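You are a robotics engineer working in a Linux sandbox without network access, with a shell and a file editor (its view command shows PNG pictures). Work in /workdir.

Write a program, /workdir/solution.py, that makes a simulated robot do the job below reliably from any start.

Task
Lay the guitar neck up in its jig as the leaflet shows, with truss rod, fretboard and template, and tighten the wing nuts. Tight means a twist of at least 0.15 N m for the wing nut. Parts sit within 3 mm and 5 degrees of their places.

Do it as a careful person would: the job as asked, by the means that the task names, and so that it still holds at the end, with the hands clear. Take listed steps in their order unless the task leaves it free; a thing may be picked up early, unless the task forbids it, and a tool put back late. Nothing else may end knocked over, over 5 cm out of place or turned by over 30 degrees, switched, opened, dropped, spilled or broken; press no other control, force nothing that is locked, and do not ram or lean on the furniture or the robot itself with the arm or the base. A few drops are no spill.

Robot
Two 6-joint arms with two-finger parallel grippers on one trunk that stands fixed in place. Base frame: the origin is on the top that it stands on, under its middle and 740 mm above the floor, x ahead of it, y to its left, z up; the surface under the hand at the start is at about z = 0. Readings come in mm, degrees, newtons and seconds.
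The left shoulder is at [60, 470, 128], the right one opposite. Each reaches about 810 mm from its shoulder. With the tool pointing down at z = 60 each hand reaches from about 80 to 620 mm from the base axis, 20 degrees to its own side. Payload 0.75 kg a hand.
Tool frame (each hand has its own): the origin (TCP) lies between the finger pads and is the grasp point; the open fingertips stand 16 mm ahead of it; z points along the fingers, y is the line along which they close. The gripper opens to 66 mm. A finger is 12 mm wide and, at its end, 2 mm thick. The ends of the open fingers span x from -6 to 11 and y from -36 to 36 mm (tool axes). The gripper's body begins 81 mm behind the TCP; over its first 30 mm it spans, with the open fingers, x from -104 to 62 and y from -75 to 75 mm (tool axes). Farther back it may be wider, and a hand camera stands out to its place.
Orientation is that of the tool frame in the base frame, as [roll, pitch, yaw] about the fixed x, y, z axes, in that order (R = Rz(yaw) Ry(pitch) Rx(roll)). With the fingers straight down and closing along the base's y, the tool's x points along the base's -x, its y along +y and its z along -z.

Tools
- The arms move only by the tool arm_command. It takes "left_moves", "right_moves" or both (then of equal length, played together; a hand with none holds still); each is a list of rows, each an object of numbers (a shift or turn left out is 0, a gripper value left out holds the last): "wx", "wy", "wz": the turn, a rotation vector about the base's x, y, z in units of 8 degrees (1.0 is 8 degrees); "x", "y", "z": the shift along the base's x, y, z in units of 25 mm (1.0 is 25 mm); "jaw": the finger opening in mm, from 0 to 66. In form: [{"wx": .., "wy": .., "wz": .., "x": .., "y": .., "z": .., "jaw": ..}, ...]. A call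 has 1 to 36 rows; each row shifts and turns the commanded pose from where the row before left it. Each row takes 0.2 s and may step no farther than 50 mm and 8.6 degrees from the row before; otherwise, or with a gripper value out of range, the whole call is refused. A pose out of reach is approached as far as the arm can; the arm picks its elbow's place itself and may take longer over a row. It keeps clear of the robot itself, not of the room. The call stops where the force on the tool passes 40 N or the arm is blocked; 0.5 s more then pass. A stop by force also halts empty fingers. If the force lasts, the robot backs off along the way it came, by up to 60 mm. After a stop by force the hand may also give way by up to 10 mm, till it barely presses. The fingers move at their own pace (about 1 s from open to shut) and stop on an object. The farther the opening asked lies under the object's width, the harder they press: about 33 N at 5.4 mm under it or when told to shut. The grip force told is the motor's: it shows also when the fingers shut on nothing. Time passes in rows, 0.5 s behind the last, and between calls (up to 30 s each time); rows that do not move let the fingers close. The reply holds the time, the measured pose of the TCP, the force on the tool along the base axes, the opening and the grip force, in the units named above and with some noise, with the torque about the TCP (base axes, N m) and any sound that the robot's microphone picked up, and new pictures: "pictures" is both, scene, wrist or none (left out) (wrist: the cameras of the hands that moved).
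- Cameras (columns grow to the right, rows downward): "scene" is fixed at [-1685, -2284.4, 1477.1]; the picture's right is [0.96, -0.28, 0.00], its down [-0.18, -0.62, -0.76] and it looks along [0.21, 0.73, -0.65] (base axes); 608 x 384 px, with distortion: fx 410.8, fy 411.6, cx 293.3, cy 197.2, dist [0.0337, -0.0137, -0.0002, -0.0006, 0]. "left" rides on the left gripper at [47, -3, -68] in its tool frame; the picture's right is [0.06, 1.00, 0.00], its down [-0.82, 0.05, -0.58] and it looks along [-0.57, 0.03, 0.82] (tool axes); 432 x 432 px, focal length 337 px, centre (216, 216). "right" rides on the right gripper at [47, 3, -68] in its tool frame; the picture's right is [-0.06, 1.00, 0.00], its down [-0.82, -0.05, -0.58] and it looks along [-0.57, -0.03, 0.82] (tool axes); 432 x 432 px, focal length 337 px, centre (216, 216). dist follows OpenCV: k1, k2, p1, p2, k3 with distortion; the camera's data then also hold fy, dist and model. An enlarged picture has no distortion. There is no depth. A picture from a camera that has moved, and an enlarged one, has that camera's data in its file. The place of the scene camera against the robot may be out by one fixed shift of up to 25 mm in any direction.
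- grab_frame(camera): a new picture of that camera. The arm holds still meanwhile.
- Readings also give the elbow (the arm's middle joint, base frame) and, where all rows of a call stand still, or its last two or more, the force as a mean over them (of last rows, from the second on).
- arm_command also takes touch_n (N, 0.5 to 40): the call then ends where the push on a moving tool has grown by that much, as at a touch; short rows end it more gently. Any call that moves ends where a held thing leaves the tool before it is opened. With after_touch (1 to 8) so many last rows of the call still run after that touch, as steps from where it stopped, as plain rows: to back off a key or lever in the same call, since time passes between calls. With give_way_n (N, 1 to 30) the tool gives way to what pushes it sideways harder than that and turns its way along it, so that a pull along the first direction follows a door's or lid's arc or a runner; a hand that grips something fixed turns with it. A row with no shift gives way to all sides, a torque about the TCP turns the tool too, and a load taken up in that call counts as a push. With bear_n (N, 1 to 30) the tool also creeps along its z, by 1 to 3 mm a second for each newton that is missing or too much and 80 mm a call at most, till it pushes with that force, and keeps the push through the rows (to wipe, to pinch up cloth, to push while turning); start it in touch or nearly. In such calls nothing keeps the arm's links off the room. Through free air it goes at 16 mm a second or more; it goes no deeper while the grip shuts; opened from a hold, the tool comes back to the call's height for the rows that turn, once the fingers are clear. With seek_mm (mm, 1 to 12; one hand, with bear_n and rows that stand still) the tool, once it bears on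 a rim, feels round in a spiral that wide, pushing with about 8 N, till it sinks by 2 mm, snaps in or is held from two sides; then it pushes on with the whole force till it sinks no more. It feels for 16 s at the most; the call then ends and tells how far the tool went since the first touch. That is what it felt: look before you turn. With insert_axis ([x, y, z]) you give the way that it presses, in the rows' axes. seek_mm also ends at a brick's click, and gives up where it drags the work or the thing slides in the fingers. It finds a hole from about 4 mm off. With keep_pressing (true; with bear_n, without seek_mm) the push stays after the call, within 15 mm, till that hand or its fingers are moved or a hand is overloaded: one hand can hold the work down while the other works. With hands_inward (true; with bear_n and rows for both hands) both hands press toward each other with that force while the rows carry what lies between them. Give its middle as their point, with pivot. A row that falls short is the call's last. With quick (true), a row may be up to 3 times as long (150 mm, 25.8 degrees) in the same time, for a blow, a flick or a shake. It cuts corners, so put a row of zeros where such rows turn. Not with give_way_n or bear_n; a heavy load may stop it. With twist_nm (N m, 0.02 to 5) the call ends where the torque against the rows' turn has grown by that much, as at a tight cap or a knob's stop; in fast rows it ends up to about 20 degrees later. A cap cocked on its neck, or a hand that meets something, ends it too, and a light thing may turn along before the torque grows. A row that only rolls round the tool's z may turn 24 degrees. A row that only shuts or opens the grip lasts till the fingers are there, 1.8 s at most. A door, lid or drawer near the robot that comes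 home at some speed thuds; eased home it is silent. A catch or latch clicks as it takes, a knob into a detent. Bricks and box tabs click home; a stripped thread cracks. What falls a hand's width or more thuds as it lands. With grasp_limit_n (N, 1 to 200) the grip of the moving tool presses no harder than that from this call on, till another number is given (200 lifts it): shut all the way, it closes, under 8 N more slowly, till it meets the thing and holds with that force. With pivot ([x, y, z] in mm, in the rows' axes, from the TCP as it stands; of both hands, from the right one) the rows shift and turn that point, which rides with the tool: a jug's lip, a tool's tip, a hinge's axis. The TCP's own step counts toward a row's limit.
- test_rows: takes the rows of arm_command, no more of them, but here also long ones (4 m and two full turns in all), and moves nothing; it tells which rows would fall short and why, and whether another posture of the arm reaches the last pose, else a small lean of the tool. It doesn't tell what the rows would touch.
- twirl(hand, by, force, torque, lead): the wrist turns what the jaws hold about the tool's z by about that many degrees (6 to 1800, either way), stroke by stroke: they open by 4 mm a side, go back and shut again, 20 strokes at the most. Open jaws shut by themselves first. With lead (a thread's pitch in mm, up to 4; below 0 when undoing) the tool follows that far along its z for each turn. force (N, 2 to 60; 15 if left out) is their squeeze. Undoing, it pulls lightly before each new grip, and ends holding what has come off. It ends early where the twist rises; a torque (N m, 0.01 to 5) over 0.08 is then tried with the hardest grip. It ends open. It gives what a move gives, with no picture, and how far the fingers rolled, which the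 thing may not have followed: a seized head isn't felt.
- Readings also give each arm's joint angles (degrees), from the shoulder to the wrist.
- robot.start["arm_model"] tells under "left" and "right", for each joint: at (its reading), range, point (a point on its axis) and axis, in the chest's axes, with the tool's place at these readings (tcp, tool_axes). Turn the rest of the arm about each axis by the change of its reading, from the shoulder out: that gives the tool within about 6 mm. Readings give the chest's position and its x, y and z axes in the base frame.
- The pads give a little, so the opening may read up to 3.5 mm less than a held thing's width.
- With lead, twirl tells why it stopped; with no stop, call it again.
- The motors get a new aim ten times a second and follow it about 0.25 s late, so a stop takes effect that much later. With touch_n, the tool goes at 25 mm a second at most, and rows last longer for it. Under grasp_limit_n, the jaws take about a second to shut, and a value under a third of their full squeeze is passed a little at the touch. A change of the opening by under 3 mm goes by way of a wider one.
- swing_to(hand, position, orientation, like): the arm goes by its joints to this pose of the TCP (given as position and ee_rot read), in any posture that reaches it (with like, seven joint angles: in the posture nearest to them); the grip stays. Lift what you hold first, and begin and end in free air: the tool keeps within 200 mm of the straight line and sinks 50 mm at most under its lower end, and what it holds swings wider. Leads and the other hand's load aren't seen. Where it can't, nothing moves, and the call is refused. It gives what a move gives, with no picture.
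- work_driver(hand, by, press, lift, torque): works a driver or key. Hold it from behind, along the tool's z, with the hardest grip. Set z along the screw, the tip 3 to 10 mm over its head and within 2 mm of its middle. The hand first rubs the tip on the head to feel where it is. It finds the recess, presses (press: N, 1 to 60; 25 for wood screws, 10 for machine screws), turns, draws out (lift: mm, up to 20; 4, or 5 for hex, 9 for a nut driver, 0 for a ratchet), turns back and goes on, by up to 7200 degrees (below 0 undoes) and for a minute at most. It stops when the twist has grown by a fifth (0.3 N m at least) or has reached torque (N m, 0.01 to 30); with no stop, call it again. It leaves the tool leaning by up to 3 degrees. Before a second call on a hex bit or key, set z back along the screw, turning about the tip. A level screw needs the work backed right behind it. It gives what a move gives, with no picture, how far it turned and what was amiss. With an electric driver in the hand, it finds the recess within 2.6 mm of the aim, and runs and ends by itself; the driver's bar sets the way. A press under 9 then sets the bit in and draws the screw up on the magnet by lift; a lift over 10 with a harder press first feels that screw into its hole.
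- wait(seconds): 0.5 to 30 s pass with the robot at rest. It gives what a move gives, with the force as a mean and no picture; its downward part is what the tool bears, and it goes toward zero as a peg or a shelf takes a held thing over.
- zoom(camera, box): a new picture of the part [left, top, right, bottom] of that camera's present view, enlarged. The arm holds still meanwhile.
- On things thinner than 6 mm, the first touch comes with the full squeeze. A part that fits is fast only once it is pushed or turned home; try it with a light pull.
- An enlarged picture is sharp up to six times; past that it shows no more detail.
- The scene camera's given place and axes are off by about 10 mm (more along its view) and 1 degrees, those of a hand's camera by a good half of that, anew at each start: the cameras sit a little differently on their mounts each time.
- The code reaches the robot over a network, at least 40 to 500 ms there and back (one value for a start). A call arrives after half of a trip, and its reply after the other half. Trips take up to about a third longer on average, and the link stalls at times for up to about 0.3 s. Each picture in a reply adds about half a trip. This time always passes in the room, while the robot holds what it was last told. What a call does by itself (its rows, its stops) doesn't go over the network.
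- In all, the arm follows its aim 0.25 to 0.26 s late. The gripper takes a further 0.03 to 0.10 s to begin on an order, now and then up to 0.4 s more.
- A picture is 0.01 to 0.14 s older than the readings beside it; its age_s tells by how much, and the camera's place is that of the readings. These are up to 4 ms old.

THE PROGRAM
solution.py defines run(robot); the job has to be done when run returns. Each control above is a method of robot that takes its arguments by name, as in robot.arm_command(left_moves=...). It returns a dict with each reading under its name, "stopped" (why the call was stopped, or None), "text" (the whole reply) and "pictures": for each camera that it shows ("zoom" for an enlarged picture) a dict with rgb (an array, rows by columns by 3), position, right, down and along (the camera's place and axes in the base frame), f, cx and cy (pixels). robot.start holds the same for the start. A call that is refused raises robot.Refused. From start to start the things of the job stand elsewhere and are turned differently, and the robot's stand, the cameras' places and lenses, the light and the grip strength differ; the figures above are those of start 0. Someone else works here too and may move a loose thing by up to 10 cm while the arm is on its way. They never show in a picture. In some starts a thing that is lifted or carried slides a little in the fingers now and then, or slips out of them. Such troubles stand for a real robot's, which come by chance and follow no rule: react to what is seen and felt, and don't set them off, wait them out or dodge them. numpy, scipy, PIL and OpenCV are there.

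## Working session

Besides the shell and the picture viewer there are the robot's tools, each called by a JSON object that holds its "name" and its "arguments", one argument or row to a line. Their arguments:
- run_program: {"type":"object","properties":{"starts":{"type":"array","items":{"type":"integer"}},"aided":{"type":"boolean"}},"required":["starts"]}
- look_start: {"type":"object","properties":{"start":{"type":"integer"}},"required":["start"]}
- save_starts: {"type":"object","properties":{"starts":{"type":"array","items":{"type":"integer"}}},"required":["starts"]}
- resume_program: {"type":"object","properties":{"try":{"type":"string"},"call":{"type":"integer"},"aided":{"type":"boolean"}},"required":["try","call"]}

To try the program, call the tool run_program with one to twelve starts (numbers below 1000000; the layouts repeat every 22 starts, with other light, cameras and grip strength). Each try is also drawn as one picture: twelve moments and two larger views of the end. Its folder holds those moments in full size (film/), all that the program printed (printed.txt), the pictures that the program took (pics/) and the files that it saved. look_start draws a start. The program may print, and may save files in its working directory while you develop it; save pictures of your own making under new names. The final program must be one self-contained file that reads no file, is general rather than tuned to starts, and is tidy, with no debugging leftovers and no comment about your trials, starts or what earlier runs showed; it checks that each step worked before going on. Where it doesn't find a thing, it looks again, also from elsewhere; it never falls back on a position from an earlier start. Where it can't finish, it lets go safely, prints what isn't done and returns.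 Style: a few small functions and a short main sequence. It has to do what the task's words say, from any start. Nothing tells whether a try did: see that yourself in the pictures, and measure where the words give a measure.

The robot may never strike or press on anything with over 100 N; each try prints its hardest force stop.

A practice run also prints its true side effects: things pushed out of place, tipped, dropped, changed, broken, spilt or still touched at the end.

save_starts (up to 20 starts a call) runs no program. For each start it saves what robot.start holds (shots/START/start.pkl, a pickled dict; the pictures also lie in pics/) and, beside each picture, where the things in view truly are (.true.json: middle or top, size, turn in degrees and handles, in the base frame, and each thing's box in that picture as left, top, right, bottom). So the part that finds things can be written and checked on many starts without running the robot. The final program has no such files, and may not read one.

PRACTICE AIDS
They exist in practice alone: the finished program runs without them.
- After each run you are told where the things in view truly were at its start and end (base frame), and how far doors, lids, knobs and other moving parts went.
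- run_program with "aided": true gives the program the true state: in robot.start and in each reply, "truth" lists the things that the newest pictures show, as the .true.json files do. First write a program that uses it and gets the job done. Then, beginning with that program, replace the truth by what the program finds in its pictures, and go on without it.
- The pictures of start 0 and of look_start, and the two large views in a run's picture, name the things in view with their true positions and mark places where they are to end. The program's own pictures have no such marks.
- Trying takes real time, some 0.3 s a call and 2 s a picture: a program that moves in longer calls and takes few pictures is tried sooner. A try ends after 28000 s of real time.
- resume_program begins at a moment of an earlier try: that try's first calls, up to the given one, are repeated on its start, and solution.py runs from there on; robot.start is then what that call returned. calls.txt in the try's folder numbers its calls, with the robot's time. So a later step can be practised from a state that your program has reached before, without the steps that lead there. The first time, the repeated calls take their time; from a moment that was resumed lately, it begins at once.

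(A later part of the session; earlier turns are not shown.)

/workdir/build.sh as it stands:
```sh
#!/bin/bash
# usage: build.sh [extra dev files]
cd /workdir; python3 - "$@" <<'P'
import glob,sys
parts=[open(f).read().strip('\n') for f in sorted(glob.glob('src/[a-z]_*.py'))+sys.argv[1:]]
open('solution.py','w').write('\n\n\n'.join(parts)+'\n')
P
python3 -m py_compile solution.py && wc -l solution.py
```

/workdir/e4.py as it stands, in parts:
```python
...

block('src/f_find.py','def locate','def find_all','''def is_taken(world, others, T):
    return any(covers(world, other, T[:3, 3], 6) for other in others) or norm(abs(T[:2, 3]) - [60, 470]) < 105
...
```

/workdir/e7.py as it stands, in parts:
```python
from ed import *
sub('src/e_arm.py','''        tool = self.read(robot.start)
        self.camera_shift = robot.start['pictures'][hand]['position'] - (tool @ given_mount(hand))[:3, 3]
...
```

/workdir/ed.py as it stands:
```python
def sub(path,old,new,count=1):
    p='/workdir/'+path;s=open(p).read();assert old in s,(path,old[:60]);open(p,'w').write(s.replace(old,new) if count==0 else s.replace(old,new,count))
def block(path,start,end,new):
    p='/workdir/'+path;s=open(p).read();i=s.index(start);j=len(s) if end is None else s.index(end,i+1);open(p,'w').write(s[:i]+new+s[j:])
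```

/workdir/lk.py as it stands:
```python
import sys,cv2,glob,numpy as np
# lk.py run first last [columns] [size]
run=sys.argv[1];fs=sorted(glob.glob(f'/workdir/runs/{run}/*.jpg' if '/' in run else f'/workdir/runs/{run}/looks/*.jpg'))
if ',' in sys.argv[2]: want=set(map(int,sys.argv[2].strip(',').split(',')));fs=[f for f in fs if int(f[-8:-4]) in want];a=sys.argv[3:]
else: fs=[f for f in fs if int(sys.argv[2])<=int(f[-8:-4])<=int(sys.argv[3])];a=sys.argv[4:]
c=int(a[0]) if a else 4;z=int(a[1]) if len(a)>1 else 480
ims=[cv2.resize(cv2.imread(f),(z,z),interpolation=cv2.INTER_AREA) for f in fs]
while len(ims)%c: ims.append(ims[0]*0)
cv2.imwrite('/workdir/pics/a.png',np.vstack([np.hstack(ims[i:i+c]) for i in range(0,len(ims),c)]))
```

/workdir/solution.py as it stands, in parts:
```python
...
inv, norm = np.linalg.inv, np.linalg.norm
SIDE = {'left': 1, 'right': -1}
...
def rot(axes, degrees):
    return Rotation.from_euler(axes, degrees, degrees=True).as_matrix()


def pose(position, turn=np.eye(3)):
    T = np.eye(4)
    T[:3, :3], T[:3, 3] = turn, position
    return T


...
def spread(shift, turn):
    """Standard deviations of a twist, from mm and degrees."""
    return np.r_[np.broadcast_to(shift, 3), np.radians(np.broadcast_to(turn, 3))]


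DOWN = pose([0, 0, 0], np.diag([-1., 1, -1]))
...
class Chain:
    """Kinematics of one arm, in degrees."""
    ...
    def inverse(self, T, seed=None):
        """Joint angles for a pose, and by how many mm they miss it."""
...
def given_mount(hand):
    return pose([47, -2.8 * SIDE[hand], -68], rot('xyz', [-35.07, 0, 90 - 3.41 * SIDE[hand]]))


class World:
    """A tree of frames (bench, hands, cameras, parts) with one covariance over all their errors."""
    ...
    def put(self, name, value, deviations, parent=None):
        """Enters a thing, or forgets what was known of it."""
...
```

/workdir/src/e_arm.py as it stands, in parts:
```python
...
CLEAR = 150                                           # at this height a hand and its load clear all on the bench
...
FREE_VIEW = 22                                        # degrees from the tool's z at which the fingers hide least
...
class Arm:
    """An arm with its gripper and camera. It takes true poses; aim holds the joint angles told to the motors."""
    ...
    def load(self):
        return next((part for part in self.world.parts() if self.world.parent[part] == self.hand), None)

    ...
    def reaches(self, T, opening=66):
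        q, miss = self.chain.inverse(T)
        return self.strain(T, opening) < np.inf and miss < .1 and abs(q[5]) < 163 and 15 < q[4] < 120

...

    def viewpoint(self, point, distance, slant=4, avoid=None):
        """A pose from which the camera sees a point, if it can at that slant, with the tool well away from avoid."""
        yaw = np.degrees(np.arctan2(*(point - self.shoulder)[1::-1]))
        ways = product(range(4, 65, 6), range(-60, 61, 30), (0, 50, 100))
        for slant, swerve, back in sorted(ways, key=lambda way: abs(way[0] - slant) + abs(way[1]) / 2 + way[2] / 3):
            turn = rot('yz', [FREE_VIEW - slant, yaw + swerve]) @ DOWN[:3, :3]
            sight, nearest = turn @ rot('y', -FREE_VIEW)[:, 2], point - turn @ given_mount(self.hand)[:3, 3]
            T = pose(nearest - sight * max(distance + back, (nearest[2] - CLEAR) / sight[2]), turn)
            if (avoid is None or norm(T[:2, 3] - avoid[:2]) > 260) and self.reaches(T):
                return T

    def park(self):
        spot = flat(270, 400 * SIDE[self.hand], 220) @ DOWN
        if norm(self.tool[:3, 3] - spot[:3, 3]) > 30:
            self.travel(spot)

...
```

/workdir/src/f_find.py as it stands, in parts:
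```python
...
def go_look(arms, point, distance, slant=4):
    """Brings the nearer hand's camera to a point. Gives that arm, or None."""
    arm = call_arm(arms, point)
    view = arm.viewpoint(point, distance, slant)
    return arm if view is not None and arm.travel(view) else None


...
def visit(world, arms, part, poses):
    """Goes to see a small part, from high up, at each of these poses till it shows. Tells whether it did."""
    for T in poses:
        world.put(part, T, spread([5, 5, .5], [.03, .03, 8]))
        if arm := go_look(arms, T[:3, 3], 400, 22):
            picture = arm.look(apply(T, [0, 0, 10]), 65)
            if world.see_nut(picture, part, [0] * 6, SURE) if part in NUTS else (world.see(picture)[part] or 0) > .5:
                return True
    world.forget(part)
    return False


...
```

{"name": "run_program", "arguments": {
  "starts": [57,67,68,47,52,50,51,53,54,55,56,58]
}}

```text
start 57: the program ran to its end; ended at 65 s after 35 calls; force stops 0; side effects: none; picture: runs/033_start57/film.png
truly, at the start (base frame, mm): routed neck blank middle [178.0, 5.0, 13.0], turned -79.0 degrees; truss rod middle [474.0, 344.0, 17.0], turned -91.0 degrees; drilled fretboard middle [537.0, 343.0, 15.0], turned -91.0 degrees; peghead template middle [517.0, -189.0, 15.0], turned -101.0 degrees; clamp bar middle [509.0, 73.0, 8.0], turned -84.0 degrees; clamp bar middle [509.0, -49.0, 8.0], turned -94.0 degrees; wing nut middle [343.0, 630.0, 9.0], turned 104.0 degrees; wing nut middle [94.0, 605.0, 9.0], turned -146.0 degrees; wing nut middle [203.0, 519.0, 9.0], turned -74.0 degrees; wing nut middle [391.0, 622.0, 9.0], turned 121.0 degrees; string pack middle [318.0, -610.0, 9.0], turned -93.0 degrees; fretboard rest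 middle [512.0, 343.0, 6.0], turned -91.0 degrees; leaflet middle [507.0, -720.0, 133.0], turned -90.0 degrees; pin block middle [361.0, -221.0, 9.0], turned -90.0 degrees; template rest middle [518.0, -188.0, 6.0], turned -101.0 degrees; leaflet middle [694.0, 188.0, 133.0], turned -92.0 degrees
truly, at the end (base frame, mm): routed neck blank middle [178.0, 5.0, 13.0], turned -79.0 degrees; truss rod middle [474.0, 344.0, 17.0], turned -91.0 degrees; drilled fretboard middle [537.0, 343.0, 15.0], turned -91.0 degrees; peghead template middle [517.0, -189.0, 15.0], turned -101.0 degrees; clamp bar middle [509.0, 73.0, 8.0], turned -84.0 degrees; clamp bar middle [509.0, -49.0, 8.0], turned -94.0 degrees; wing nut middle [343.0, 630.0, 9.0], turned 104.0 degrees; wing nut middle [94.0, 605.0, 9.0], turned -146.0 degrees; wing nut middle [203.0, 519.0, 9.0], turned -74.0 degrees; wing nut middle [391.0, 622.0, 9.0], turned 121.0 degrees; pin block middle [361.0, -221.0, 9.0], turned -90.0 degrees; string pack middle [318.0, -610.0, 9.0], turned -93.0 degrees; fretboard rest middle [512.0, 343.0, 6.0], turned -91.0 degrees; upper cross brace middle [368.0, 705.0, 8.0], turned 0.0 degrees; template rest middle [518.0, -188.0, 6.0], turned -101.0 degrees; leaflet middle [507.0, -720.0, 133.0], turned -90.0 degrees
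.0 yaw -57.57 tilt 0.00)
[34 61s] NUT nut 3 (89.3,604.3,0.0 yaw 33.79 tilt 0.00)
[34 61s] ALL DONE
.............................................................................................................................................................................................................................................................................................................................................................................................................................................................................................................................................................................................................................................................................................................................................................................................................................................................................................................................................................................................................................................................................................................................................................................................................................................................................................................................................................................................................................................................................................................................................................................................................................................................................................................................................................................................................................................................................................................................................................................................................................................................................................................................................................................................................................................................................................................................................................................................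...................................................................................................

start 67: the program ran to its end; ended at 57 s after 31 calls; force stops 0; side effects: none; picture: runs/033_start67/film.png
truly, at the start (base frame, mm): routed neck blank middle [225.0, 78.0, 13.0], turned -92.0 degrees; truss rod middle [475.0, 302.0, 17.0], turned -92.0 degrees; locating pin middle [373.0, -303.0, 22.0], turned 83.0 degrees; locating pin middle [417.0, -308.0, 22.0], turned 83.0 degrees; drilled fretboard middle [538.0, 299.0, 15.0], turned -92.0 degrees; peghead template middle [497.0, -189.0, 15.0], turned -89.0 degrees; clamp bar middle [506.0, -11.0, 8.0], turned -96.0 degrees; clamp bar middle [513.0, -65.0, 8.0], turned -90.0 degrees; fretboard rest middle [513.0, 300.0, 6.0], turned -92.0 degrees; template rest middle [498.0, -188.0, 6.0], turned -89.0 degrees; pin block middle [395.0, -306.0, 9.0], turned -97.0 degrees; leaflet middle [696.0, 141.0, 133.0], turned -91.0 degrees
truly, at the end (base frame, mm): routed neck blank middle [225.0, 78.0, 13.0], turned -92.0 degrees; truss rod middle [475.0, 302.0, 17.0], turned -92.0 degrees; locating pin middle [373.0, -303.0, 22.0], turned 83.0 degrees; locating pin middle [417.0, -308.0, 22.0], turned 83.0 degrees; drilled fretboard middle [538.0, 299.0, 15.0], turned -92.0 degrees; peghead template middle [497.0, -189.0, 15.0], turned -89.0 degrees; clamp bar middle [506.0, -11.0, 8.0], turned -96.0 degrees; clamp bar middle [513.0, -65.0, 8.0], turned -90.0 degrees; wing nut middle [143.0, 335.0, 9.0], turned -78.0 degrees; wing nut middle [501.0, 562.0, 9.0], turned -17.0 degrees; wing nut middle [436.0, 588.0, 9.0], turned 1.0 degrees; pin block middle [395.0, -306.0,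 9.0], turned -97.0 degrees; string pack middle [318.0, -660.0, 9.0], turned -93.0 degrees; straight brace middle [518.0, 670.0, 8.0], turned -90.0 degrees
.0 yaw 0.00 tilt 0.00)
[30 54s] NUT nut 3 (495.6,562.2,0.0 yaw 163.14 tilt 0.00)
[30 54s] ALL DONE
.................................................................................................................................................................................................................................................................................................................................................................................................................................................................................................................................................................................................................................................................................................................................................................................................................................................................................................................................................................................................................................................................................................................................................................................................................................................................................................................................................................................................................................................................................................................................................................................................................................................................................................................................................................................................................................................................................................................................................................................................................................................................................................................................................................................................................................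...............................................................................................................................................................................................................................................................

start 68: the program ran to its end; ended at 53 s after 31 calls; force stops 0; side effects: none; picture: runs/033_start68/film.png
truly, at the start (base frame, mm): routed neck blank middle [227.0, -75.0, 13.0], turned -87.0 degrees; truss rod middle [459.0, 142.0, 17.0], turned -90.0 degrees; locating pin middle [388.0, -433.0, 22.0], turned 91.0 degrees; drilled fretboard middle [522.0, 142.0, 15.0], turned -90.0 degrees; peghead template middle [495.0, -343.0, 15.0], turned -87.0 degrees; clamp bar middle [514.0, -152.0, 8.0], turned -87.0 degrees; clamp bar middle [553.0, -213.0, 8.0], turned 102.0 degrees; fretboard rest middle [497.0, 142.0, 6.0], turned -90.0 degrees; leaflet middle [698.0, 73.0, 133.0], turned -89.0 degrees; pin block middle [366.0, -433.0, 9.0], turned -89.0 degrees
truly, at the end (base frame, mm): routed neck blank middle [227.0, -75.0, 13.0], turned -87.0 degrees; truss rod middle [459.0, 142.0, 17.0], turned -90.0 degrees; locating pin middle [344.0, -434.0, 22.0], turned 91.0 degrees; locating pin middle [388.0, -433.0, 22.0], turned 91.0 degrees; drilled fretboard middle [522.0, 142.0, 15.0], turned -90.0 degrees; peghead template middle [495.0, -343.0, 15.0], turned -87.0 degrees; clamp bar middle [514.0, -152.0, 8.0], turned -87.0 degrees; clamp bar middle [553.0, -213.0, 8.0], turned 102.0 degrees; wing nut middle [196.0, 405.0, 9.0], turned 90.0 degrees; wing nut middle [280.0, 452.0, 9.0], turned -48.0 degrees; wing nut middle [347.0, 354.0, 9.0], turned -150.0 degrees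; wing nut middle [248.0, 339.0, 9.0], turned -100.0 degrees; pin block middle [366.0, -433.0, 9.0], turned -89.0 degrees; upper cross brace middle [368.0, 505.0, 8.0], turned 0.0 degrees; lower cross brace middle [368.0, 555.0, 8.0], turned 0.0 degrees; template rest middle [496.0, -342.0, 6.0], turned -87.0 degrees
yaw 132.32 tilt 0.00)
[30 51s] NUT nut 3 (246.1,336.8,0.0 yaw -102.32 tilt 0.00)
[30 51s] ALL DONE
..............................................................................................................................................................................................................................................................................................................................................................................................................................................................................................................................................................................................................................................................................................................................................................................................................................................................................................................................................................................................................................................................................................................................................................................................................................................................................................................................................................................................................................................................................................................................................................................................................................................................................................................................................................................................................................................................................................................................................................................................................................................................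..................................................................................................................................................................................................................................................................................................................................................................................................................................

start 47: the program ran to its end; ended at 49 s after 31 calls; force stops 0; side effects: none; picture: runs/033_start47/film.png
truly, at the start (base frame, mm): routed neck blank middle [174.0, -31.0, 13.0], turned -95.0 degrees; truss rod middle [474.0, 229.0, 17.0], turned -93.0 degrees; locating pin middle [298.0, -360.0, 22.0], turned 93.0 degrees; locating pin middle [341.0, -358.0, 22.0], turned 93.0 degrees; drilled fretboard middle [537.0, 226.0, 15.0], turned -93.0 degrees; peghead template middle [554.0, -281.0, 15.0], turned -76.0 degrees; clamp bar middle [510.0, -55.0, 8.0], turned -93.0 degrees; clamp bar middle [514.0, -125.0, 8.0], turned 78.0 degrees; fretboard rest middle [512.0, 227.0, 6.0], turned -93.0 degrees; pin block middle [320.0, -359.0, 9.0], turned -87.0 degrees; template rest middle [555.0, -280.0, 6.0], turned -76.0 degrees; leaflet middle [692.0, 71.0, 133.0], turned -90.0 degrees
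truly, at the end (base frame, mm): routed neck blank middle [174.0, -31.0, 13.0], turned -95.0 degrees; truss rod middle [474.0, 229.0, 17.0], turned -93.0 degrees; locating pin middle [298.0, -360.0, 22.0], turned 93.0 degrees; locating pin middle [341.0, -358.0, 22.0], turned 93.0 degrees; drilled fretboard middle [537.0, 226.0, 15.0], turned -93.0 degrees; peghead template middle [554.0, -281.0, 15.0], turned -76.0 degrees; clamp bar middle [514.0, -125.0, 8.0], turned 78.0 degrees; wing nut middle [179.0, 489.0, 9.0], turned -89.0 degrees; wing nut middle [283.0, 446.0, 9.0], turned -177.0 degrees; wing nut middle [53.0, 353.0, 9.0], turned -24.0 degrees; pin block middle [320.0, -359.0, 9.0], turned -87.0 degrees; lower cross brace middle [368.0, 655.0, 8.0], turned 0.0 degrees; fretboard rest middle [512.0, 227.0, 6.0], turned -93.0 degrees; template rest middle [555.0, -280.0, 6.0], turned -76.0 degrees; string pack middle [318.0, -710.0, 9.0], turned -93.0 degrees
0 yaw -89.43 tilt 0.00)
[30 46s] NUT nut 3 (49.4,351.7,0.0 yaw -24.68 tilt 0.00)
[30 46s] ALL DONE
.................................................................................................................................................................................................................................................................................................................................................................................................................................................................................................................................................................................................................................................................................................................................................................................................................................................................................................................................................................................................................................................................................................................................................................................................................................................................................................................................................................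...............................................................................................................................................................................................................................................................................................................................................................................................................................................................................................................................................................................................................................................................................................................................................................................................................................................................................................................................................................................................................................................................................................................................

start 52: the program ran to its end; ended at 43 s after 31 calls; force stops 0; side effects: none; picture: runs/033_start52/film.png
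truly, at the start (base frame, mm): routed neck blank middle [171.0, -18.0, 13.0], turned 94.0 degrees; truss rod middle [461.0, 125.0, 17.0], turned -88.0 degrees; drilled fretboard middle [524.0, 127.0, 15.0], turned -88.0 degrees; peghead template middle [568.0, -348.0, 15.0], turned -106.0 degrees; clamp bar middle [508.0, -162.0, 8.0], turned -93.0 degrees; clamp bar middle [513.0, -215.0, 8.0], turned -90.0 degrees; fretboard rest middle [499.0, 126.0, 6.0], turned -88.0 degrees; pin block middle [334.0, -463.0, 9.0], turned -80.0 degrees; template rest middle [569.0, -348.0, 6.0], turned -106.0 degrees; leaflet middle [697.0, -8.0, 133.0], turned -91.0 degrees
truly, at the end (base frame, mm): routed neck blank middle [171.0, -18.0, 13.0], turned 94.0 degrees; truss rod middle [461.0, 125.0, 17.0], turned -88.0 degrees; locating pin middle [312.0, -466.0, 22.0], turned 100.0 degrees; locating pin middle [356.0, -459.0, 22.0], turned 100.0 degrees; drilled fretboard middle [524.0, 127.0, 15.0], turned -88.0 degrees; peghead template middle [568.0, -348.0, 15.0], turned -106.0 degrees; clamp bar middle [508.0, -162.0, 8.0], turned -93.0 degrees; clamp bar middle [513.0, -215.0, 8.0], turned -90.0 degrees; wing nut middle [461.0, 464.0, 9.0], turned -43.0 degrees; wing nut middle [330.0, 402.0, 9.0], turned -112.0 degrees; wing nut middle [281.0, 471.0, 9.0], turned 171.0 degrees; wing nut middle [383.0, 449.0, 9.0], turned 160.0 degrees; pin block middle [334.0, -463.0, 9.0], turned -80.0 degrees; upper cross brace middle [368.0, 505.0, 8.0], turned 0.0 degrees; lower cross brace middle [368.0, 555.0, 8.0], turned 0.0 degrees; straight brace middle [518.0, 520.0, 8.0], turned -90.0 degrees
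yaw 160.18 tilt 0.00)
[30 41s] NUT nut 3 (460.8,467.7,-0.0 yaw -40.68 tilt 0.00)
[30 41s] ALL DONE
.............................................................................................................................................................................................................................................................................................................................................................................................................................................................................................................................................................................................................................................................................................................................................................................................................................................................................................................................................................................................................................................................................................................................................................................................................................................................................................................................................................................................................................................................................................................................................................................................................................................................................................................................................................................................................................................................................................................................................................................................................................................................................................................................................................................................................................................................................................................................................................................................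...................................................................................................

start 50: the program ran to its end; ended at 164 s after 92 calls; force stops 0; side effects: none; picture: runs/033_start50/film.png
truly, at the start (base frame, mm): routed neck blank middle [182.0, -6.0, 13.0], turned -97.0 degrees; truss rod middle [455.0, 321.0, 17.0], turned -89.0 degrees; locating pin middle [333.0, -261.0, 22.0], turned 115.0 degrees; locating pin middle [373.0, -242.0, 22.0], turned 115.0 degrees; drilled fretboard middle [518.0, 322.0, 15.0], turned -89.0 degrees; peghead template middle [498.0, -146.0, 15.0], turned -114.0 degrees; clamp bar middle [506.0, 34.0, 8.0], turned -94.0 degrees; clamp bar middle [520.0, -16.0, 8.0], turned -84.0 degrees; template rest middle [499.0, -145.0, 6.0], turned -114.0 degrees; pin block middle [353.0, -252.0, 9.0], turned -65.0 degrees; fretboard rest middle [493.0, 321.0, 6.0], turned -89.0 degrees; leaflet middle [699.0, 166.0, 133.0], turned -90.0 degrees
truly, at the end (base frame, mm): routed neck blank middle [182.0, -6.0, 13.0], turned -97.0 degrees; truss rod middle [455.0, 321.0, 17.0], turned -89.0 degrees; locating pin middle [333.0, -261.0, 22.0], turned 115.0 degrees; drilled fretboard middle [518.0, 322.0, 15.0], turned -89.0 degrees; peghead template middle [498.0, -146.0, 15.0], turned -114.0 degrees; wing nut middle [240.0, 409.0, 9.0], turned -104.0 degrees; wing nut middle [138.0, 369.0, 9.0], turned -48.0 degrees; wing nut middle [246.0, 481.0, 9.0], turned -45.0 degrees; pin block middle [353.0, -252.0, 9.0], turned -65.0 degrees; string pack middle [318.0, -610.0, 9.0], turned -93.0 degrees; fretboard rest middle [493.0, 321.0, 6.0], turned -89.0 degrees; upper cross brace middle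 [368.0, 705.0, 8.0], turned 0.0 degrees; leaflet middle [507.0, -720.0, 133.0], turned -90.0 degrees; lower cross brace middle [368.0, 755.0, 8.0], turned 0.0 degrees
    raise Trouble(f'not found: {", ".join(sum(wanted, []))}')
<run_path>.Trouble: not found: nut 3
.....................................................................................................................................................................................................................................................................................................................................................................................................................................................................................................................................................................................................................................................................................................................................................................................................................................................................................................................................................................................................................................................................................................................................................................................................................................................................................................................................................................................................................................................................................................................................................................................................................................................................................................................................................................................................................................................................................................................................................................................................................................................................................................................................................................................................................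...........................................................................................................................................................................................................................................................................

start 51: the program ran to its end; ended at 50 s after 31 calls; force stops 0; side effects: none; picture: runs/033_start51/film.png
truly, at the start (base frame, mm): routed neck blank middle [215.0, 145.0, 13.0], turned -93.0 degrees; truss rod middle [468.0, 236.0, 17.0], turned -88.0 degrees; drilled fretboard middle [531.0, 238.0, 15.0], turned -88.0 degrees; peghead template middle [560.0, -281.0, 15.0], turned -69.0 degrees; clamp bar middle [517.0, -70.0, 8.0], turned -87.0 degrees; clamp bar middle [510.0, -116.0, 8.0], turned -89.0 degrees; wing nut middle [315.0, 472.0, 9.0], turned -160.0 degrees; wing nut middle [476.0, 554.0, 9.0], turned 173.0 degrees; wing nut middle [358.0, 540.0, 9.0], turned 12.0 degrees; wing nut middle [295.0, 530.0, 9.0], turned 149.0 degrees; fretboard rest middle [506.0, 237.0, 6.0], turned -88.0 degrees; pin block middle [233.0, -302.0, 9.0], turned -115.0 degrees; leaflet middle [691.0, 51.0, 133.0], turned -91.0 degrees
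truly, at the end (base frame, mm): routed neck blank middle [215.0, 145.0, 13.0], turned -93.0 degrees; truss rod middle [468.0, 236.0, 17.0], turned -88.0 degrees; locating pin middle [253.0, -312.0, 22.0], turned 65.0 degrees; drilled fretboard middle [531.0, 238.0, 15.0], turned -88.0 degrees; peghead template middle [560.0, -281.0, 15.0], turned -69.0 degrees; clamp bar middle [517.0, -70.0, 8.0], turned -87.0 degrees; clamp bar middle [510.0, -116.0, 8.0], turned -89.0 degrees; wing nut middle [315.0, 472.0, 9.0], turned -160.0 degrees; wing nut middle [476.0, 554.0, 9.0], turned 173.0 degrees; wing nut middle [358.0, 540.0, 9.0], turned 12.0 degrees; wing nut middle [295.0, 530.0, 9.0], turned 149.0 degrees; pin block middle [233.0, -302.0, 9.0], turned -115.0 degrees; upper cross brace middle [368.0, 605.0, 8.0], turned 0.0 degrees; lower cross brace middle [368.0, 655.0, 8.0], turned 0.0 degrees; fretboard rest middle [506.0, 237.0, 6.0], turned -88.0 degrees; template rest middle [560.0, -279.0, 6.0], turned -69.0 degrees
.0 yaw 21.79 tilt 0.00)
[30 47s] NUT nut 3 (481.1,557.2,0.0 yaw -8.00 tilt 0.00)
[30 47s] ALL DONE
.....................................................................................................................................................................................................................................................................................................................................................................................................................................................................................................................................................................................................................................................................................................................................................................................................................................................................................................................................................................................................................................................................................................................................................................................................................................................................................................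...........................................................................................................................................................................................................................................................................................................................................................................................................................................................................................................................................................................................................................................................................................................................................................................................................................................................................................................................................................................................................................................................................................................................................................................................

start 53: the program ran to its end; ended at 43 s after 31 calls; force stops 0; side effects: none; picture: runs/033_start53/film.png
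truly, at the start (base frame, mm): routed neck blank middle [151.0, -5.0, 13.0], turned 96.0 degrees; truss rod middle [474.0, 150.0, 17.0], turned -93.0 degrees; drilled fretboard middle [536.0, 146.0, 15.0], turned -93.0 degrees; peghead template middle [555.0, -386.0, 15.0], turned -115.0 degrees; clamp bar middle [507.0, -117.0, 8.0], turned -92.0 degrees; clamp bar middle [507.0, -194.0, 8.0], turned -84.0 degrees; wing nut middle [301.0, 410.0, 9.0], turned -162.0 degrees; wing nut middle [341.0, 456.0, 9.0], turned 33.0 degrees; fretboard rest middle [511.0, 147.0, 6.0], turned -93.0 degrees; pin block middle [340.0, -484.0, 9.0], turned -63.0 degrees; leaflet middle [692.0, -30.0, 133.0], turned -90.0 degrees; template rest middle [556.0, -385.0, 6.0], turned -115.0 degrees
truly, at the end (base frame, mm): routed neck blank middle [151.0, -5.0, 13.0], turned 96.0 degrees; truss rod middle [474.0, 150.0, 17.0], turned -93.0 degrees; locating pin middle [321.0, -494.0, 22.0], turned 117.0 degrees; locating pin middle [360.0, -474.0, 22.0], turned 117.0 degrees; drilled fretboard middle [536.0, 146.0, 15.0], turned -93.0 degrees; peghead template middle [555.0, -386.0, 15.0], turned -115.0 degrees; clamp bar middle [507.0, -117.0, 8.0], turned -92.0 degrees; clamp bar middle [507.0, -194.0, 8.0], turned -84.0 degrees; wing nut middle [356.0, 337.0, 9.0], turned 167.0 degrees; wing nut middle [301.0, 410.0, 9.0], turned -162.0 degrees; wing nut middle [341.0, 456.0, 9.0], turned 33.0 degrees; pin block middle [340.0, -484.0, 9.0], turned -63.0 degrees; upper cross brace middle [368.0, 505.0, 8.0], turned 0.0 degrees; lower cross brace middle [368.0, 555.0, 8.0], turned 0.0 degrees; straight brace middle [518.0, 520.0, 8.0], turned -90.0 degrees; template rest middle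 [556.0, -385.0, 6.0], turned -115.0 degrees
aw -162.04 tilt 0.00)
[30 42s] NUT nut 3 (359.7,337.7,-0.0 yaw -11.79 tilt 0.00)
[30 42s] ALL DONE
................................................................................................................................................................................................................................................................................................................................................................................................................................................................................................................................................................................................................................................................................................................................................................................................................................................................................................................................................................................................................................................................................................................................................................................................................................................................................................................................................................................................................................................................................................................................................................................................................................................................................................................................................................................................................................................................................................................................................................................................................................................................................................................................................................................................................................................................................................................................................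................................................................................................................................................

start 54: the program ran to its end; ended at 51 s after 31 calls; force stops 0; side effects: none; picture: runs/033_start54/film.png
truly, at the start (base frame, mm): routed neck blank middle [235.0, -42.0, 13.0], turned -91.0 degrees; truss rod middle [465.0, 125.0, 17.0], turned -86.0 degrees; drilled fretboard middle [528.0, 130.0, 15.0], turned -86.0 degrees; peghead template middle [492.0, -364.0, 15.0], turned -89.0 degrees; clamp bar middle [495.0, -182.0, 8.0], turned -130.0 degrees; clamp bar middle [611.0, -349.0, 8.0], turned 174.0 degrees; pin block middle [298.0, -468.0, 9.0], turned -73.0 degrees; fretboard rest middle [503.0, 128.0, 6.0], turned -86.0 degrees; leaflet middle [692.0, -30.0, 133.0], turned -90.0 degrees
truly, at the end (base frame, mm): routed neck blank middle [235.0, -42.0, 13.0], turned -91.0 degrees; truss rod middle [465.0, 125.0, 17.0], turned -86.0 degrees; locating pin middle [277.0, -474.0, 22.0], turned 107.0 degrees; locating pin middle [319.0, -462.0, 22.0], turned 107.0 degrees; drilled fretboard middle [528.0, 130.0, 15.0], turned -86.0 degrees; peghead template middle [492.0, -364.0, 15.0], turned -89.0 degrees; clamp bar middle [495.0, -182.0, 8.0], turned -130.0 degrees; clamp bar middle [611.0, -349.0, 8.0], turned 174.0 degrees; wing nut middle [109.0, 294.0, 9.0], turned 35.0 degrees; wing nut middle [162.0, 346.0, 9.0], turned 95.0 degrees; wing nut middle [119.0, 14.0, 9.0], turned -150.0 degrees; wing nut middle [432.0, 403.0, 9.0], turned 2.0 degrees; pin block middle [298.0, -468.0, 9.0], turned -73.0 degrees; upper cross brace middle [368.0, 505.0, 8.0], turned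 0.0 degrees; lower cross brace middle [368.0, 555.0, 8.0], turned 0.0 degrees; template rest middle [493.0, -363.0, 6.0], turned -89.0 degrees
0 yaw -150.04 tilt 0.00)
[30 49s] NUT nut 3 (428.0,405.0,0.0 yaw 1.93 tilt 0.00)
[30 49s] ALL DONE
.............................................................................................................................................................................................................................................................................................................................................................................................................................................................................................................................................................................................................................................................................................................................................................................................................................................................................................................................................................................................................................................................................................................................................................................................................................................................................................................................................................................................................................................................................................................................................................................................................................................................................................................................................................................................................................................................................................................................................................................................................................................................................................................................................................................................................................................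...................................................................................................................................................................................................................................................

start 55: the program ran to its end; ended at 59 s after 31 calls; force stops 0; side effects: none; picture: runs/033_start55/film.png
truly, at the start (base frame, mm): routed neck blank middle [231.0, -6.0, 13.0], turned -90.0 degrees; truss rod middle [481.0, 157.0, 17.0], turned -90.0 degrees; locating pin middle [405.0, -450.0, 22.0], turned 106.0 degrees; drilled fretboard middle [544.0, 157.0, 15.0], turned -90.0 degrees; peghead template middle [556.0, -362.0, 15.0], turned -112.0 degrees; clamp bar middle [515.0, -162.0, 8.0], turned -82.0 degrees; clamp bar middle [506.0, -230.0, 8.0], turned -87.0 degrees; pin block middle [384.0, -456.0, 9.0], turned -74.0 degrees; template rest middle [557.0, -361.0, 6.0], turned -112.0 degrees; fretboard rest middle [519.0, 157.0, 6.0], turned -90.0 degrees; leaflet middle [692.0, -30.0, 133.0], turned -90.0 degrees
truly, at the end (base frame, mm): routed neck blank middle [231.0, -6.0, 13.0], turned -90.0 degrees; truss rod middle [481.0, 157.0, 17.0], turned -90.0 degrees; locating pin middle [363.0, -462.0, 22.0], turned 106.0 degrees; locating pin middle [405.0, -450.0, 22.0], turned 106.0 degrees; drilled fretboard middle [544.0, 157.0, 15.0], turned -90.0 degrees; peghead template middle [556.0, -362.0, 15.0], turned -112.0 degrees; clamp bar middle [515.0, -162.0, 8.0], turned -82.0 degrees; clamp bar middle [506.0, -230.0, 8.0], turned -87.0 degrees; wing nut middle [354.0, 461.0, 9.0], turned -153.0 degrees; wing nut middle [177.0, 393.0, 9.0], turned 117.0 degrees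; wing nut middle [155.0, 271.0, 9.0], turned 42.0 degrees; pin block middle [384.0, -456.0, 9.0], turned -74.0 degrees; upper cross brace middle [368.0, 505.0, 8.0], turned 0.0 degrees; lower cross brace middle [368.0, 555.0, 8.0], turned 0.0 degrees; template rest middle [557.0, -361.0, 6.0], turned -112.0 degrees; fretboard rest middle [519.0, 157.0, 6.0], turned -90.0 degrees
yaw 41.79 tilt 0.00)
[30 56s] NUT nut 3 (355.2,461.6,-0.0 yaw -154.04 tilt 0.00)
[30 56s] ALL DONE
..............................................................................................................................................................................................................................................................................................................................................................................................................................................................................................................................................................................................................................................................................................................................................................................................................................................................................................................................................................................................................................................................................................................................................................................................................................................................................................................................................................................................................................................................................................................................................................................................................................................................................................................................................................................................................................................................................................................................................................................................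..................................................................................................................................................................................................................................................................................................................................................................................................................................................................................................

start 56: the program ran to its end; ended at 48 s after 31 calls; force stops 0; side effects: none; picture: runs/033_start56/film.png
truly, at the start (base frame, mm): routed neck blank middle [155.0, 73.0, 13.0], turned 81.0 degrees; truss rod middle [467.0, 124.0, 17.0], turned -85.0 degrees; locating pin middle [378.0, -461.0, 22.0], turned 84.0 degrees; drilled fretboard middle [530.0, 129.0, 15.0], turned -85.0 degrees; peghead template middle [502.0, -356.0, 15.0], turned -90.0 degrees; clamp bar middle [489.0, -189.0, 8.0], turned 18.0 degrees; clamp bar middle [658.0, -300.0, 8.0], turned 155.0 degrees; pin block middle [400.0, -463.0, 9.0], turned -96.0 degrees; fretboard rest middle [505.0, 127.0, 6.0], turned -85.0 degrees; template rest middle [503.0, -355.0, 6.0], turned -90.0 degrees; leaflet middle [698.0, 9.0, 133.0], turned -89.0 degrees
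truly, at the end (base frame, mm): routed neck blank middle [155.0, 73.0, 13.0], turned 81.0 degrees; truss rod middle [467.0, 124.0, 17.0], turned -85.0 degrees; locating pin middle [378.0, -461.0, 22.0], turned 84.0 degrees; locating pin middle [422.0, -466.0, 22.0], turned 84.0 degrees; drilled fretboard middle [530.0, 129.0, 15.0], turned -85.0 degrees; peghead template middle [502.0, -356.0, 15.0], turned -90.0 degrees; clamp bar middle [489.0, -189.0, 8.0], turned 18.0 degrees; clamp bar middle [658.0, -300.0, 8.0], turned 155.0 degrees; wing nut middle [296.0, 40.0, 9.0], turned 113.0 degrees; wing nut middle [272.0, 464.0, 9.0], turned -115.0 degrees; upper cross brace middle [368.0, 505.0, 8.0], turned 0.0 degrees; pin block middle [400.0, -463.0, 9.0], turned -96.0 degrees; lower cross brace middle [368.0, 555.0, 8.0], turned 0.0 degrees; template rest middle [503.0, -355.0, 6.0], turned -90.0 degrees
0 yaw -53.57 tilt 0.00)
[30 45s] NUT nut 3 (296.1,36.9,0.0 yaw -67.50 tilt 0.00)
[30 45s] ALL DONE
...............................................................................................................................................................................................................................................................................................................................................................................................................................................................................................................................................................................................................................................................................................................................................................................................................................................................................................................................................................................................................................................................................................................................................................................................................................................................................................................................................................................................................................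.................................................................................................................................................................................................................................................................................................................................................................................................................................................................................................................................................................................................................................................................................................................................................................................................................................................................................................................................................................................................................................................................

start 58: the program ran to its end; ended at 44 s after 31 calls; force stops 0; side effects: none; picture: runs/033_start58/film.png
truly, at the start (base frame, mm): routed neck blank middle [182.0, 24.0, 13.0], turned 102.0 degrees; truss rod middle [458.0, 227.0, 17.0], turned -88.0 degrees; drilled fretboard middle [521.0, 228.0, 15.0], turned -88.0 degrees; peghead template middle [494.0, -303.0, 15.0], turned -94.0 degrees; clamp bar middle [514.0, -68.0, 8.0], turned -78.0 degrees; clamp bar middle [589.0, -221.0, 8.0], turned 168.0 degrees; fretboard rest middle [496.0, 228.0, 6.0], turned -88.0 degrees; pin block middle [323.0, -357.0, 9.0], turned -101.0 degrees; leaflet middle [692.0, 70.0, 133.0], turned -90.0 degrees
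truly, at the end (base frame, mm): routed neck blank middle [182.0, 24.0, 13.0], turned 102.0 degrees; truss rod middle [458.0, 227.0, 17.0], turned -88.0 degrees; locating pin middle [301.0, -353.0, 22.0], turned 79.0 degrees; locating pin middle [345.0, -361.0, 22.0], turned 79.0 degrees; drilled fretboard middle [521.0, 228.0, 15.0], turned -88.0 degrees; peghead template middle [494.0, -303.0, 15.0], turned -94.0 degrees; clamp bar middle [514.0, -68.0, 8.0], turned -78.0 degrees; clamp bar middle [589.0, -221.0, 8.0], turned 168.0 degrees; wing nut middle [448.0, 522.0, 9.0], turned -162.0 degrees; wing nut middle [324.0, 498.0, 9.0], turned 75.0 degrees; pin block middle [323.0, -357.0, 9.0], turned -101.0 degrees; upper cross brace middle [368.0, 605.0, 8.0], turned 0.0 degrees; template rest middle [495.0, -303.0, 6.0], turned -94.0 degrees; lower cross brace middle [368.0, 655.0, 8.0], turned 0.0 degrees; fretboard rest middle [496.0, 228.0, 6.0], turned -88.0 degrees; string pack middle [318.0, -710.0, 9.0], turned -93.0 degrees
 yaw 100.46 tilt 0.00)
[30 43s] NUT nut 3 (446.4,523.8,-0.0 yaw 16.89 tilt 0.00)
[30 43s] ALL DONE
.............................................................................................................................................................................................................................................................................................................................................................................................................................................................................................................................................................................................................................................................................................................................................................................................................................................................................................................................................................................................................................................................................................................................................................................................................................................................................................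...................................................................................................................................................................................................................................................................................................................................................................................................................................................................................................................................................................................................................................................................................................................................................................................................................................................................................................................................................................................................................................................................................................................................................................................................
```

```bash
cd /workdir; for d in runs/033_*; do echo "$d: $(grep -E 'sweep|VISIT' $d/printed.txt | awk '{ if ($3=="sweep") printf "%s ", $4; else printf "%s | ", $6 }')"; done; grep -v "^\.\.\." runs/033_start50/printed.txt | grep -E "search|sweep|VISIT|nut" | tail -42 | cut -c1-170; python3 lk.py 033_start50/nuts 0 100 4 300
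```

```text
runs/033_start47: 0.57 0.57 True | 0.66 True | 0.64 True | 0.62 True | 
runs/033_start50: 0.59 0.59 True | 0.63 True | 0.40 0.40 False | 0.61 True | 0.00 0.08 False | 0.38 0.38 False | 0.02 0.04 False | 0.40 0.40 False | 0.00 0.00 False | 0.00 0.00 False | 
runs/033_start51: 0.74 True | 0.62 True | 0.63 True | 0.55 0.55 True | 
runs/033_start52: 0.73 True | 0.60 0.60 True | 0.62 True | 0.56 0.56 True | 
runs/033_start53: 0.59 0.59 True | 0.57 0.57 True | 0.63 True | 0.68 True | 
runs/033_start54: 0.57 0.57 True | 0.59 0.59 True | 0.58 0.58 True | 0.64 True | 
runs/033_start55: 0.65 True | 0.54 0.54 True | 0.60 True | 0.60 0.60 True | 
runs/033_start56: 0.68 True | 0.64 True | 0.60 0.60 True | 0.72 True | 
runs/033_start57: 0.62 True | 0.60 0.60 True | 0.02 0.02 False | 0.60 0.60 True | 0.59 0.59 True | 
runs/033_start58: 0.67 True | 0.67 True | 0.53 0.53 True | 0.66 True | 
runs/033_start67: 0.61 True | 0.67 True | 0.58 0.58 True | 0.69 True | 
runs/033_start68: 0.72 True | 0.58 0.58 True | 0.57 0.57 True | 0.63 True | 
[24 42s]    nut True None (252.9,478.9,0.0 yaw 131.43 tilt 0.00)
[24 42s] VISIT nut 0 True
[26 44s] sweep 0.63 [0 0] (0.0,0.0,0.0 yaw -4.00 tilt 0.00)
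[26 44s]    nut True None (246.5,406.5,0.0 yaw 72.61 tilt 0.00)
[26 44s] VISIT nut 1 True
[28 48s] sweep 0.40 [ 4 -2] (0.0,0.0,0.0 yaw -16.00 tilt 0.00)
[28 48s] sweep 0.40 [ 4 -2] (0.0,0.0,0.0 yaw -16.00 tilt 0.00)
[28 48s]    nut False None (143.0,369.0,0.0 yaw -32.68 tilt 0.00)
[28 48s] VISIT nut 2 False
[30 52s] sweep 0.61 [ 7 -3] (0.0,0.0,0.0 yaw 4.00 tilt 0.00)
[30 52s]    nut True None (279.3,616.1,-0.0 yaw 59.71 tilt 0.00)
[30 52s] VISIT nut 2 True
[33 57s] sweep 0.00 [0 5] (0.0,0.0,0.0 yaw -32.00 tilt 0.00)
[33 57s] sweep 0.08 [ 28 -45] (-5.9,8.1,6.9 yaw 36.00 tilt 90.00)
[33 57s]    nut False None (641.0,-598.5,0.0 yaw -39.64 tilt 0.00)
[33 57s] VISIT nut 3 False
[33 57s] locate nut 0 (252.9,479.0,0.0 yaw 131.43 tilt 0.00) nut 1 (246.5,406.6,-0.0 yaw 72.61 tilt 0.00) nut 2 (279.3,616.1,-0.0 yaw 59.71 tilt 0.00) MISSING nut 3
[56 95s] search 0.97:246,406,77 0.96:252,480,-47 0.95:280,615,56 0.95:144,369,-40 0.77:170,-336,-158 0.76:544,-134,56
[58 102s] sweep 0.38 [ 1 -3] (0.0,0.0,0.0 yaw -12.00 tilt 0.00)
[58 102s] sweep 0.38 [ 1 -3] (0.0,0.0,0.0 yaw -12.00 tilt 0.00)
[58 102s]    nut False None (144.5,369.0,0.0 yaw -39.64 tilt 0.00)
[58 102s] VISIT nut 3 False
[61 108s] sweep 0.02 [15  5] (0.0,0.0,0.0 yaw -56.00 tilt 0.00)
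[61 108s] sweep 0.04 [-45  34] (-8.2,2.7,10.9 yaw 72.00 tilt 120.00)
[61 108s]    nut False None (570.5,-486.0,0.0 yaw -165.00 tilt 0.00)
[61 108s] VISIT nut 3 False
[61 108s] locate MISSING nut 3
[84 146s] search 0.97:252,480,-47 0.95:280,616,56 0.95:246,406,77 0.95:144,369,-40 0.82:588,-424,42 0.78:626,-441,-130
[86 151s] sweep 0.40 [ 1 -3] (0.0,0.0,0.0 yaw -12.00 tilt 0.00)
[86 151s] sweep 0.40 [ 1 -3] (0.0,0.0,0.0 yaw -12.00 tilt 0.00)
[86 151s]    nut False None (144.5,369.0,0.0 yaw -39.64 tilt 0.00)
[86 151s] VISIT nut 3 False
[89 158s] sweep 0.00 [4 6] (0.0,0.0,0.0 yaw 24.00 tilt 0.00)
[89 158s] sweep 0.00 [ 0 -6] (-1.8,-8.5,10.9 yaw 168.00 tilt 120.00)
[89 158s]    nut False None (588.5,-424.5,0.0 yaw 41.79 tilt 0.00)
[89 158s] VISIT nut 3 False
[91 161s] sweep 0.00 [ 1 -5] (0.0,0.0,0.0 yaw -24.00 tilt 0.00)
[91 161s] sweep 0.00 [2 0] (5.1,7.0,10.9 yaw -36.00 tilt 120.00)
[91 161s]    nut False None (626.0,-441.0,0.0 yaw -130.18 tilt 0.00)
[91 161s] VISIT nut 3 False
[91 161s] locate MISSING nut 3
<run_path>.Trouble: not found: nut 3
```

View /workdir/pics/a.png

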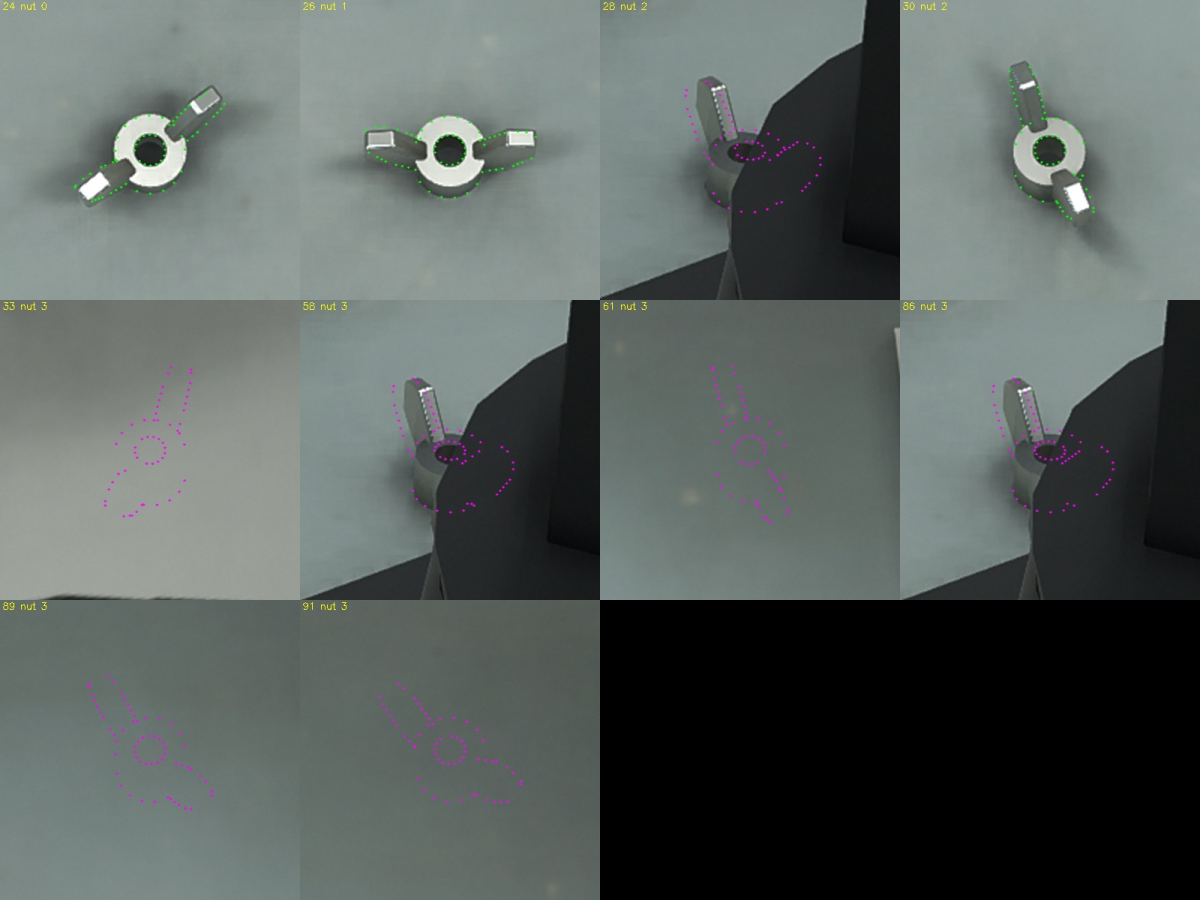

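```bash
cd /workdir && python3 - <<'P'
from ed import *
block('src/e_arm.py','    def viewpoint(','    def park(','''    def viewpoint(self, point, distance, slant=4, avoid=None):
        """A pose from which the camera sees a point past the arm's base, if it can at that slant, with the tool well
        away from avoid."""
        outward = (point - self.shoulder)[:2]
        yaw, ways = np.degrees(np.arctan2(*outward[::-1])), product(range(4, 65, 6), range(-120, 121, 30), (0, 50, 100))
        for slant, swerve, back in sorted(ways, key=lambda way: abs(way[0] - slant) + abs(way[1]) / 2 + way[2] / 3):
            turn = rot('yz', [FREE_VIEW - slant, yaw + swerve]) @ DOWN[:3, :3]
            sight, nearest = turn @ rot('y', -FREE_VIEW)[:, 2], point - turn @ given_mount(self.hand)[:3, 3]
            T = pose(nearest - sight * max(distance + back, (nearest[2] - CLEAR) / sight[2]), turn)
            passes = norm(np.linspace(outward, outward - 220 * sight[:2], 12), axis=1).min() > min(90, norm(outward) - 5)
            if passes and (avoid is None or norm(T[:2, 3] - avoid[:2]) > 260) and self.reaches(T):
                return T

''')
sub('src/e_arm.py','''            passes = norm(np.linspace(outward, outward - 220 * sight[:2], 12), axis=1).min() > min(90, norm(outward) - 5)
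            if passes and''','''            gaps = norm(np.linspace(outward, outward - 220 * sight[:2], 12), axis=1)
            if gaps.min() > min(90, gaps[0] - 5) and''')
sub('src/e_arm.py','''            if gaps.min() > min(90, gaps[0] - 5) and (avoid is None or norm(T[:2, 3] - avoid[:2]) > 260) and self.reaches(T):
''','''            is_free = gaps.min() > min(90, gaps[0] - 5) and (avoid is None or norm(T[:2, 3] - avoid[:2]) > 260)
            if is_free and self.reaches(T):
''')
sub('src/f_find.py','''    for T in poses:
        world.put(part, T, spread([5, 5, .5], [.03, .03, 8]))
        if arm := go_look(arms, T[:3, 3], 400, 22):''','''    for T, slant in product(poses, (22, 4)):
        world.put(part, T, spread([5, 5, .5], [.03, .03, 8]))
        if arm := go_look(arms, T[:3, 3], 400, slant):''')
P
awk 'length>120{print FILENAME": "FNR}' src/*.py; ./build.sh
cat > dev/t3.py <<'P'
import runpy,pickle,numpy as np,sys
S=runpy.run_path('/workdir/solution.py');globals().update({k:v for k,v in S['run'].__globals__.items() if not k.startswith('__')})
class R: start=pickle.load(open('/workdir/shots/0/start.pkl','rb'))
chains={h:Chain(R.start,h) for h in SIDE};w=World(chains,{h:chains[h].home for h in SIDE});arms=[Arm(R,w,h) for h in SIDE]
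for dist,sl in ((400,22),(400,4),(360,28)):
  print(dist,sl)
  for y in range(680,260,-45):
    row=''
    for x in range(20,300,40):
        p=np.array([x,y,0.]);T=arms[0].viewpoint(p,dist,sl)
        if T is None: row+='      --      '
        else:
            C=T@given_mount('left');v=p-C[:3,3];q=chains['left'].inverse(T)[0];row+=' %3.0f/%2.0f/%4.0f/%s'%(T[2,3],np.degrees(np.arccos(-v[2]/norm(v))),q[5],'*' if norm(p[:2]-[60,470])<95 else ' ')
    print(y,row)
P
OMP_NUM_THREADS=1 python3 dev/t3.py
```

```text
1981 solution.py
400 22
680  312/16/  -1/  312/16/  -1/  312/16/  -1/  312/16/  -1/  303/22/  -1/  303/22/  -1/  303/22/  -1/ 
635  312/16/ -79/  312/16/ -80/  303/22/ -97/  318/10/ -33/  312/16/  -1/  312/16/  -1/  303/22/  -1/ 
590  235/46/-153/  235/46/-154/  235/46/ 154/  303/22/-125/  303/22/ -97/  312/16/  -1/  312/16/  -1/ 
545  275/34/ 157/* 275/34/ 159/* 275/34/-156/* 235/46/ 158/  312/16/-111/  318/10/ -33/  312/16/  -1/ 
500       --            --            --       275/34/-156/* 235/46/-154/  312/16/ -80/  312/16/  -1/ 
455       --            --            --       275/34/-157/* 235/46/-154/  312/16/ -80/  312/16/  -1/ 
410  275/34/-159/* 275/34/-162/* 275/34/-159/* 275/34/-152/  312/16/-112/  303/22/ -97/  312/16/  -1/ 
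365  235/46/-156/  235/46/-158/  235/46/-156/  312/16/-112/  312/16/ -80/  318/10/ -33/  312/16/  -1/ 
320  290/28/-118/  303/22/-124/  290/28/-118/  303/22/ -97/  318/10/ -33/  312/16/  -1/  303/22/  -1/ 
275  312/16/  -1/  318/10/  -1/  312/16/  -1/  312/16/  -1/  312/16/  -1/  303/22/  -1/  303/22/  -1/ 
400 4
680  318/10/  -1/  318/10/  -1/  318/10/  -1/  318/10/  -1/  318/10/  -1/  318/10/  -1/  318/10/  -1/ 
635  320/ 4/ -52/  320/ 4/ -52/  320/ 4/ -52/  318/10/ -33/  318/10/  -1/  318/10/  -1/  318/10/  -1/ 
590  235/46/-153/  235/46/-154/  235/46/ 154/  320/ 4/ -76/  320/ 4/ -52/  318/10/  -1/  318/10/  -1/ 
545  275/34/ 157/* 275/34/ 159/* 275/34/-156/* 235/46/ 158/  320/ 4/ -76/  318/10/ -33/  318/10/  -1/ 
500       --            --            --       275/34/-156/* 235/46/-154/  320/ 4/ -52/  318/10/  -1/ 
455       --            --            --       275/34/-157/* 235/46/-154/  320/ 4/ -52/  318/10/  -1/ 
410  275/34/-159/* 275/34/-162/* 275/34/-159/* 275/34/-152/  320/ 4/ -75/  320/ 4/ -52/  318/10/  -1/ 
365  235/46/-156/  235/46/-158/  235/46/-156/  312/16/-112/  320/ 4/ -52/  318/10/ -33/  318/10/  -1/ 
320  320/ 4/ -51/  320/ 4/ -77/  320/ 4/ -51/  320/ 4/ -52/  318/10/ -33/  318/10/  -1/  318/10/  -1/ 
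275  318/10/  -1/  318/10/  -1/  318/10/  -1/  318/10/  -1/  318/10/  -1/  318/10/  -1/  318/10/  -1/ 
360 28
680  274/16/  -1/  274/16/  -1/  274/16/  -1/  266/22/  -1/  266/22/  -1/  255/28/  -1/  255/28/  -1/ 
635  278/10/  -1/  278/10/  -1/  278/10/  -1/  278/10/  -1/  274/16/  -1/  266/22/  -1/  255/28/  -1/ 
590  280/ 4/  -1/  280/ 4/  -1/  280/ 4/  -1/  280/ 4/  -1/  278/10/  -1/  274/16/  -1/  266/22/  -1/ 
545  226/40/-158/* 226/40/ 162/* 226/40/ 159/* 207/46/ 156/  280/ 4/  -1/  278/10/  -1/  274/16/  -1/ 
500       --            --            --       226/40/-158/* 280/ 4/  -1/  278/10/  -1/  274/16/  -1/ 
455       --            --            --       226/40/-159/* 280/ 4/  -1/  278/10/  -1/  274/16/  -1/ 
410  226/40/-161/* 283/34/-162/* 226/40/-161/* 226/40/-155/  280/ 4/  -1/  278/10/  -1/  274/16/  -1/ 
365  280/ 4/  -1/  207/46/-156/  280/ 4/  -1/  280/ 4/  -1/  278/10/  -1/  274/16/  -1/  266/22/  -1/ 
320  278/10/  -1/  278/10/  -1/  278/10/  -1/  278/10/  -1/  274/16/  -1/  274/16/  -1/  266/22/  -1/ 
275  274/16/  -1/  274/16/  -1/  274/16/  -1/  274/16/  -1/  266/22/  -1/  266/22/  -1/  255/28/  -1/ 
```

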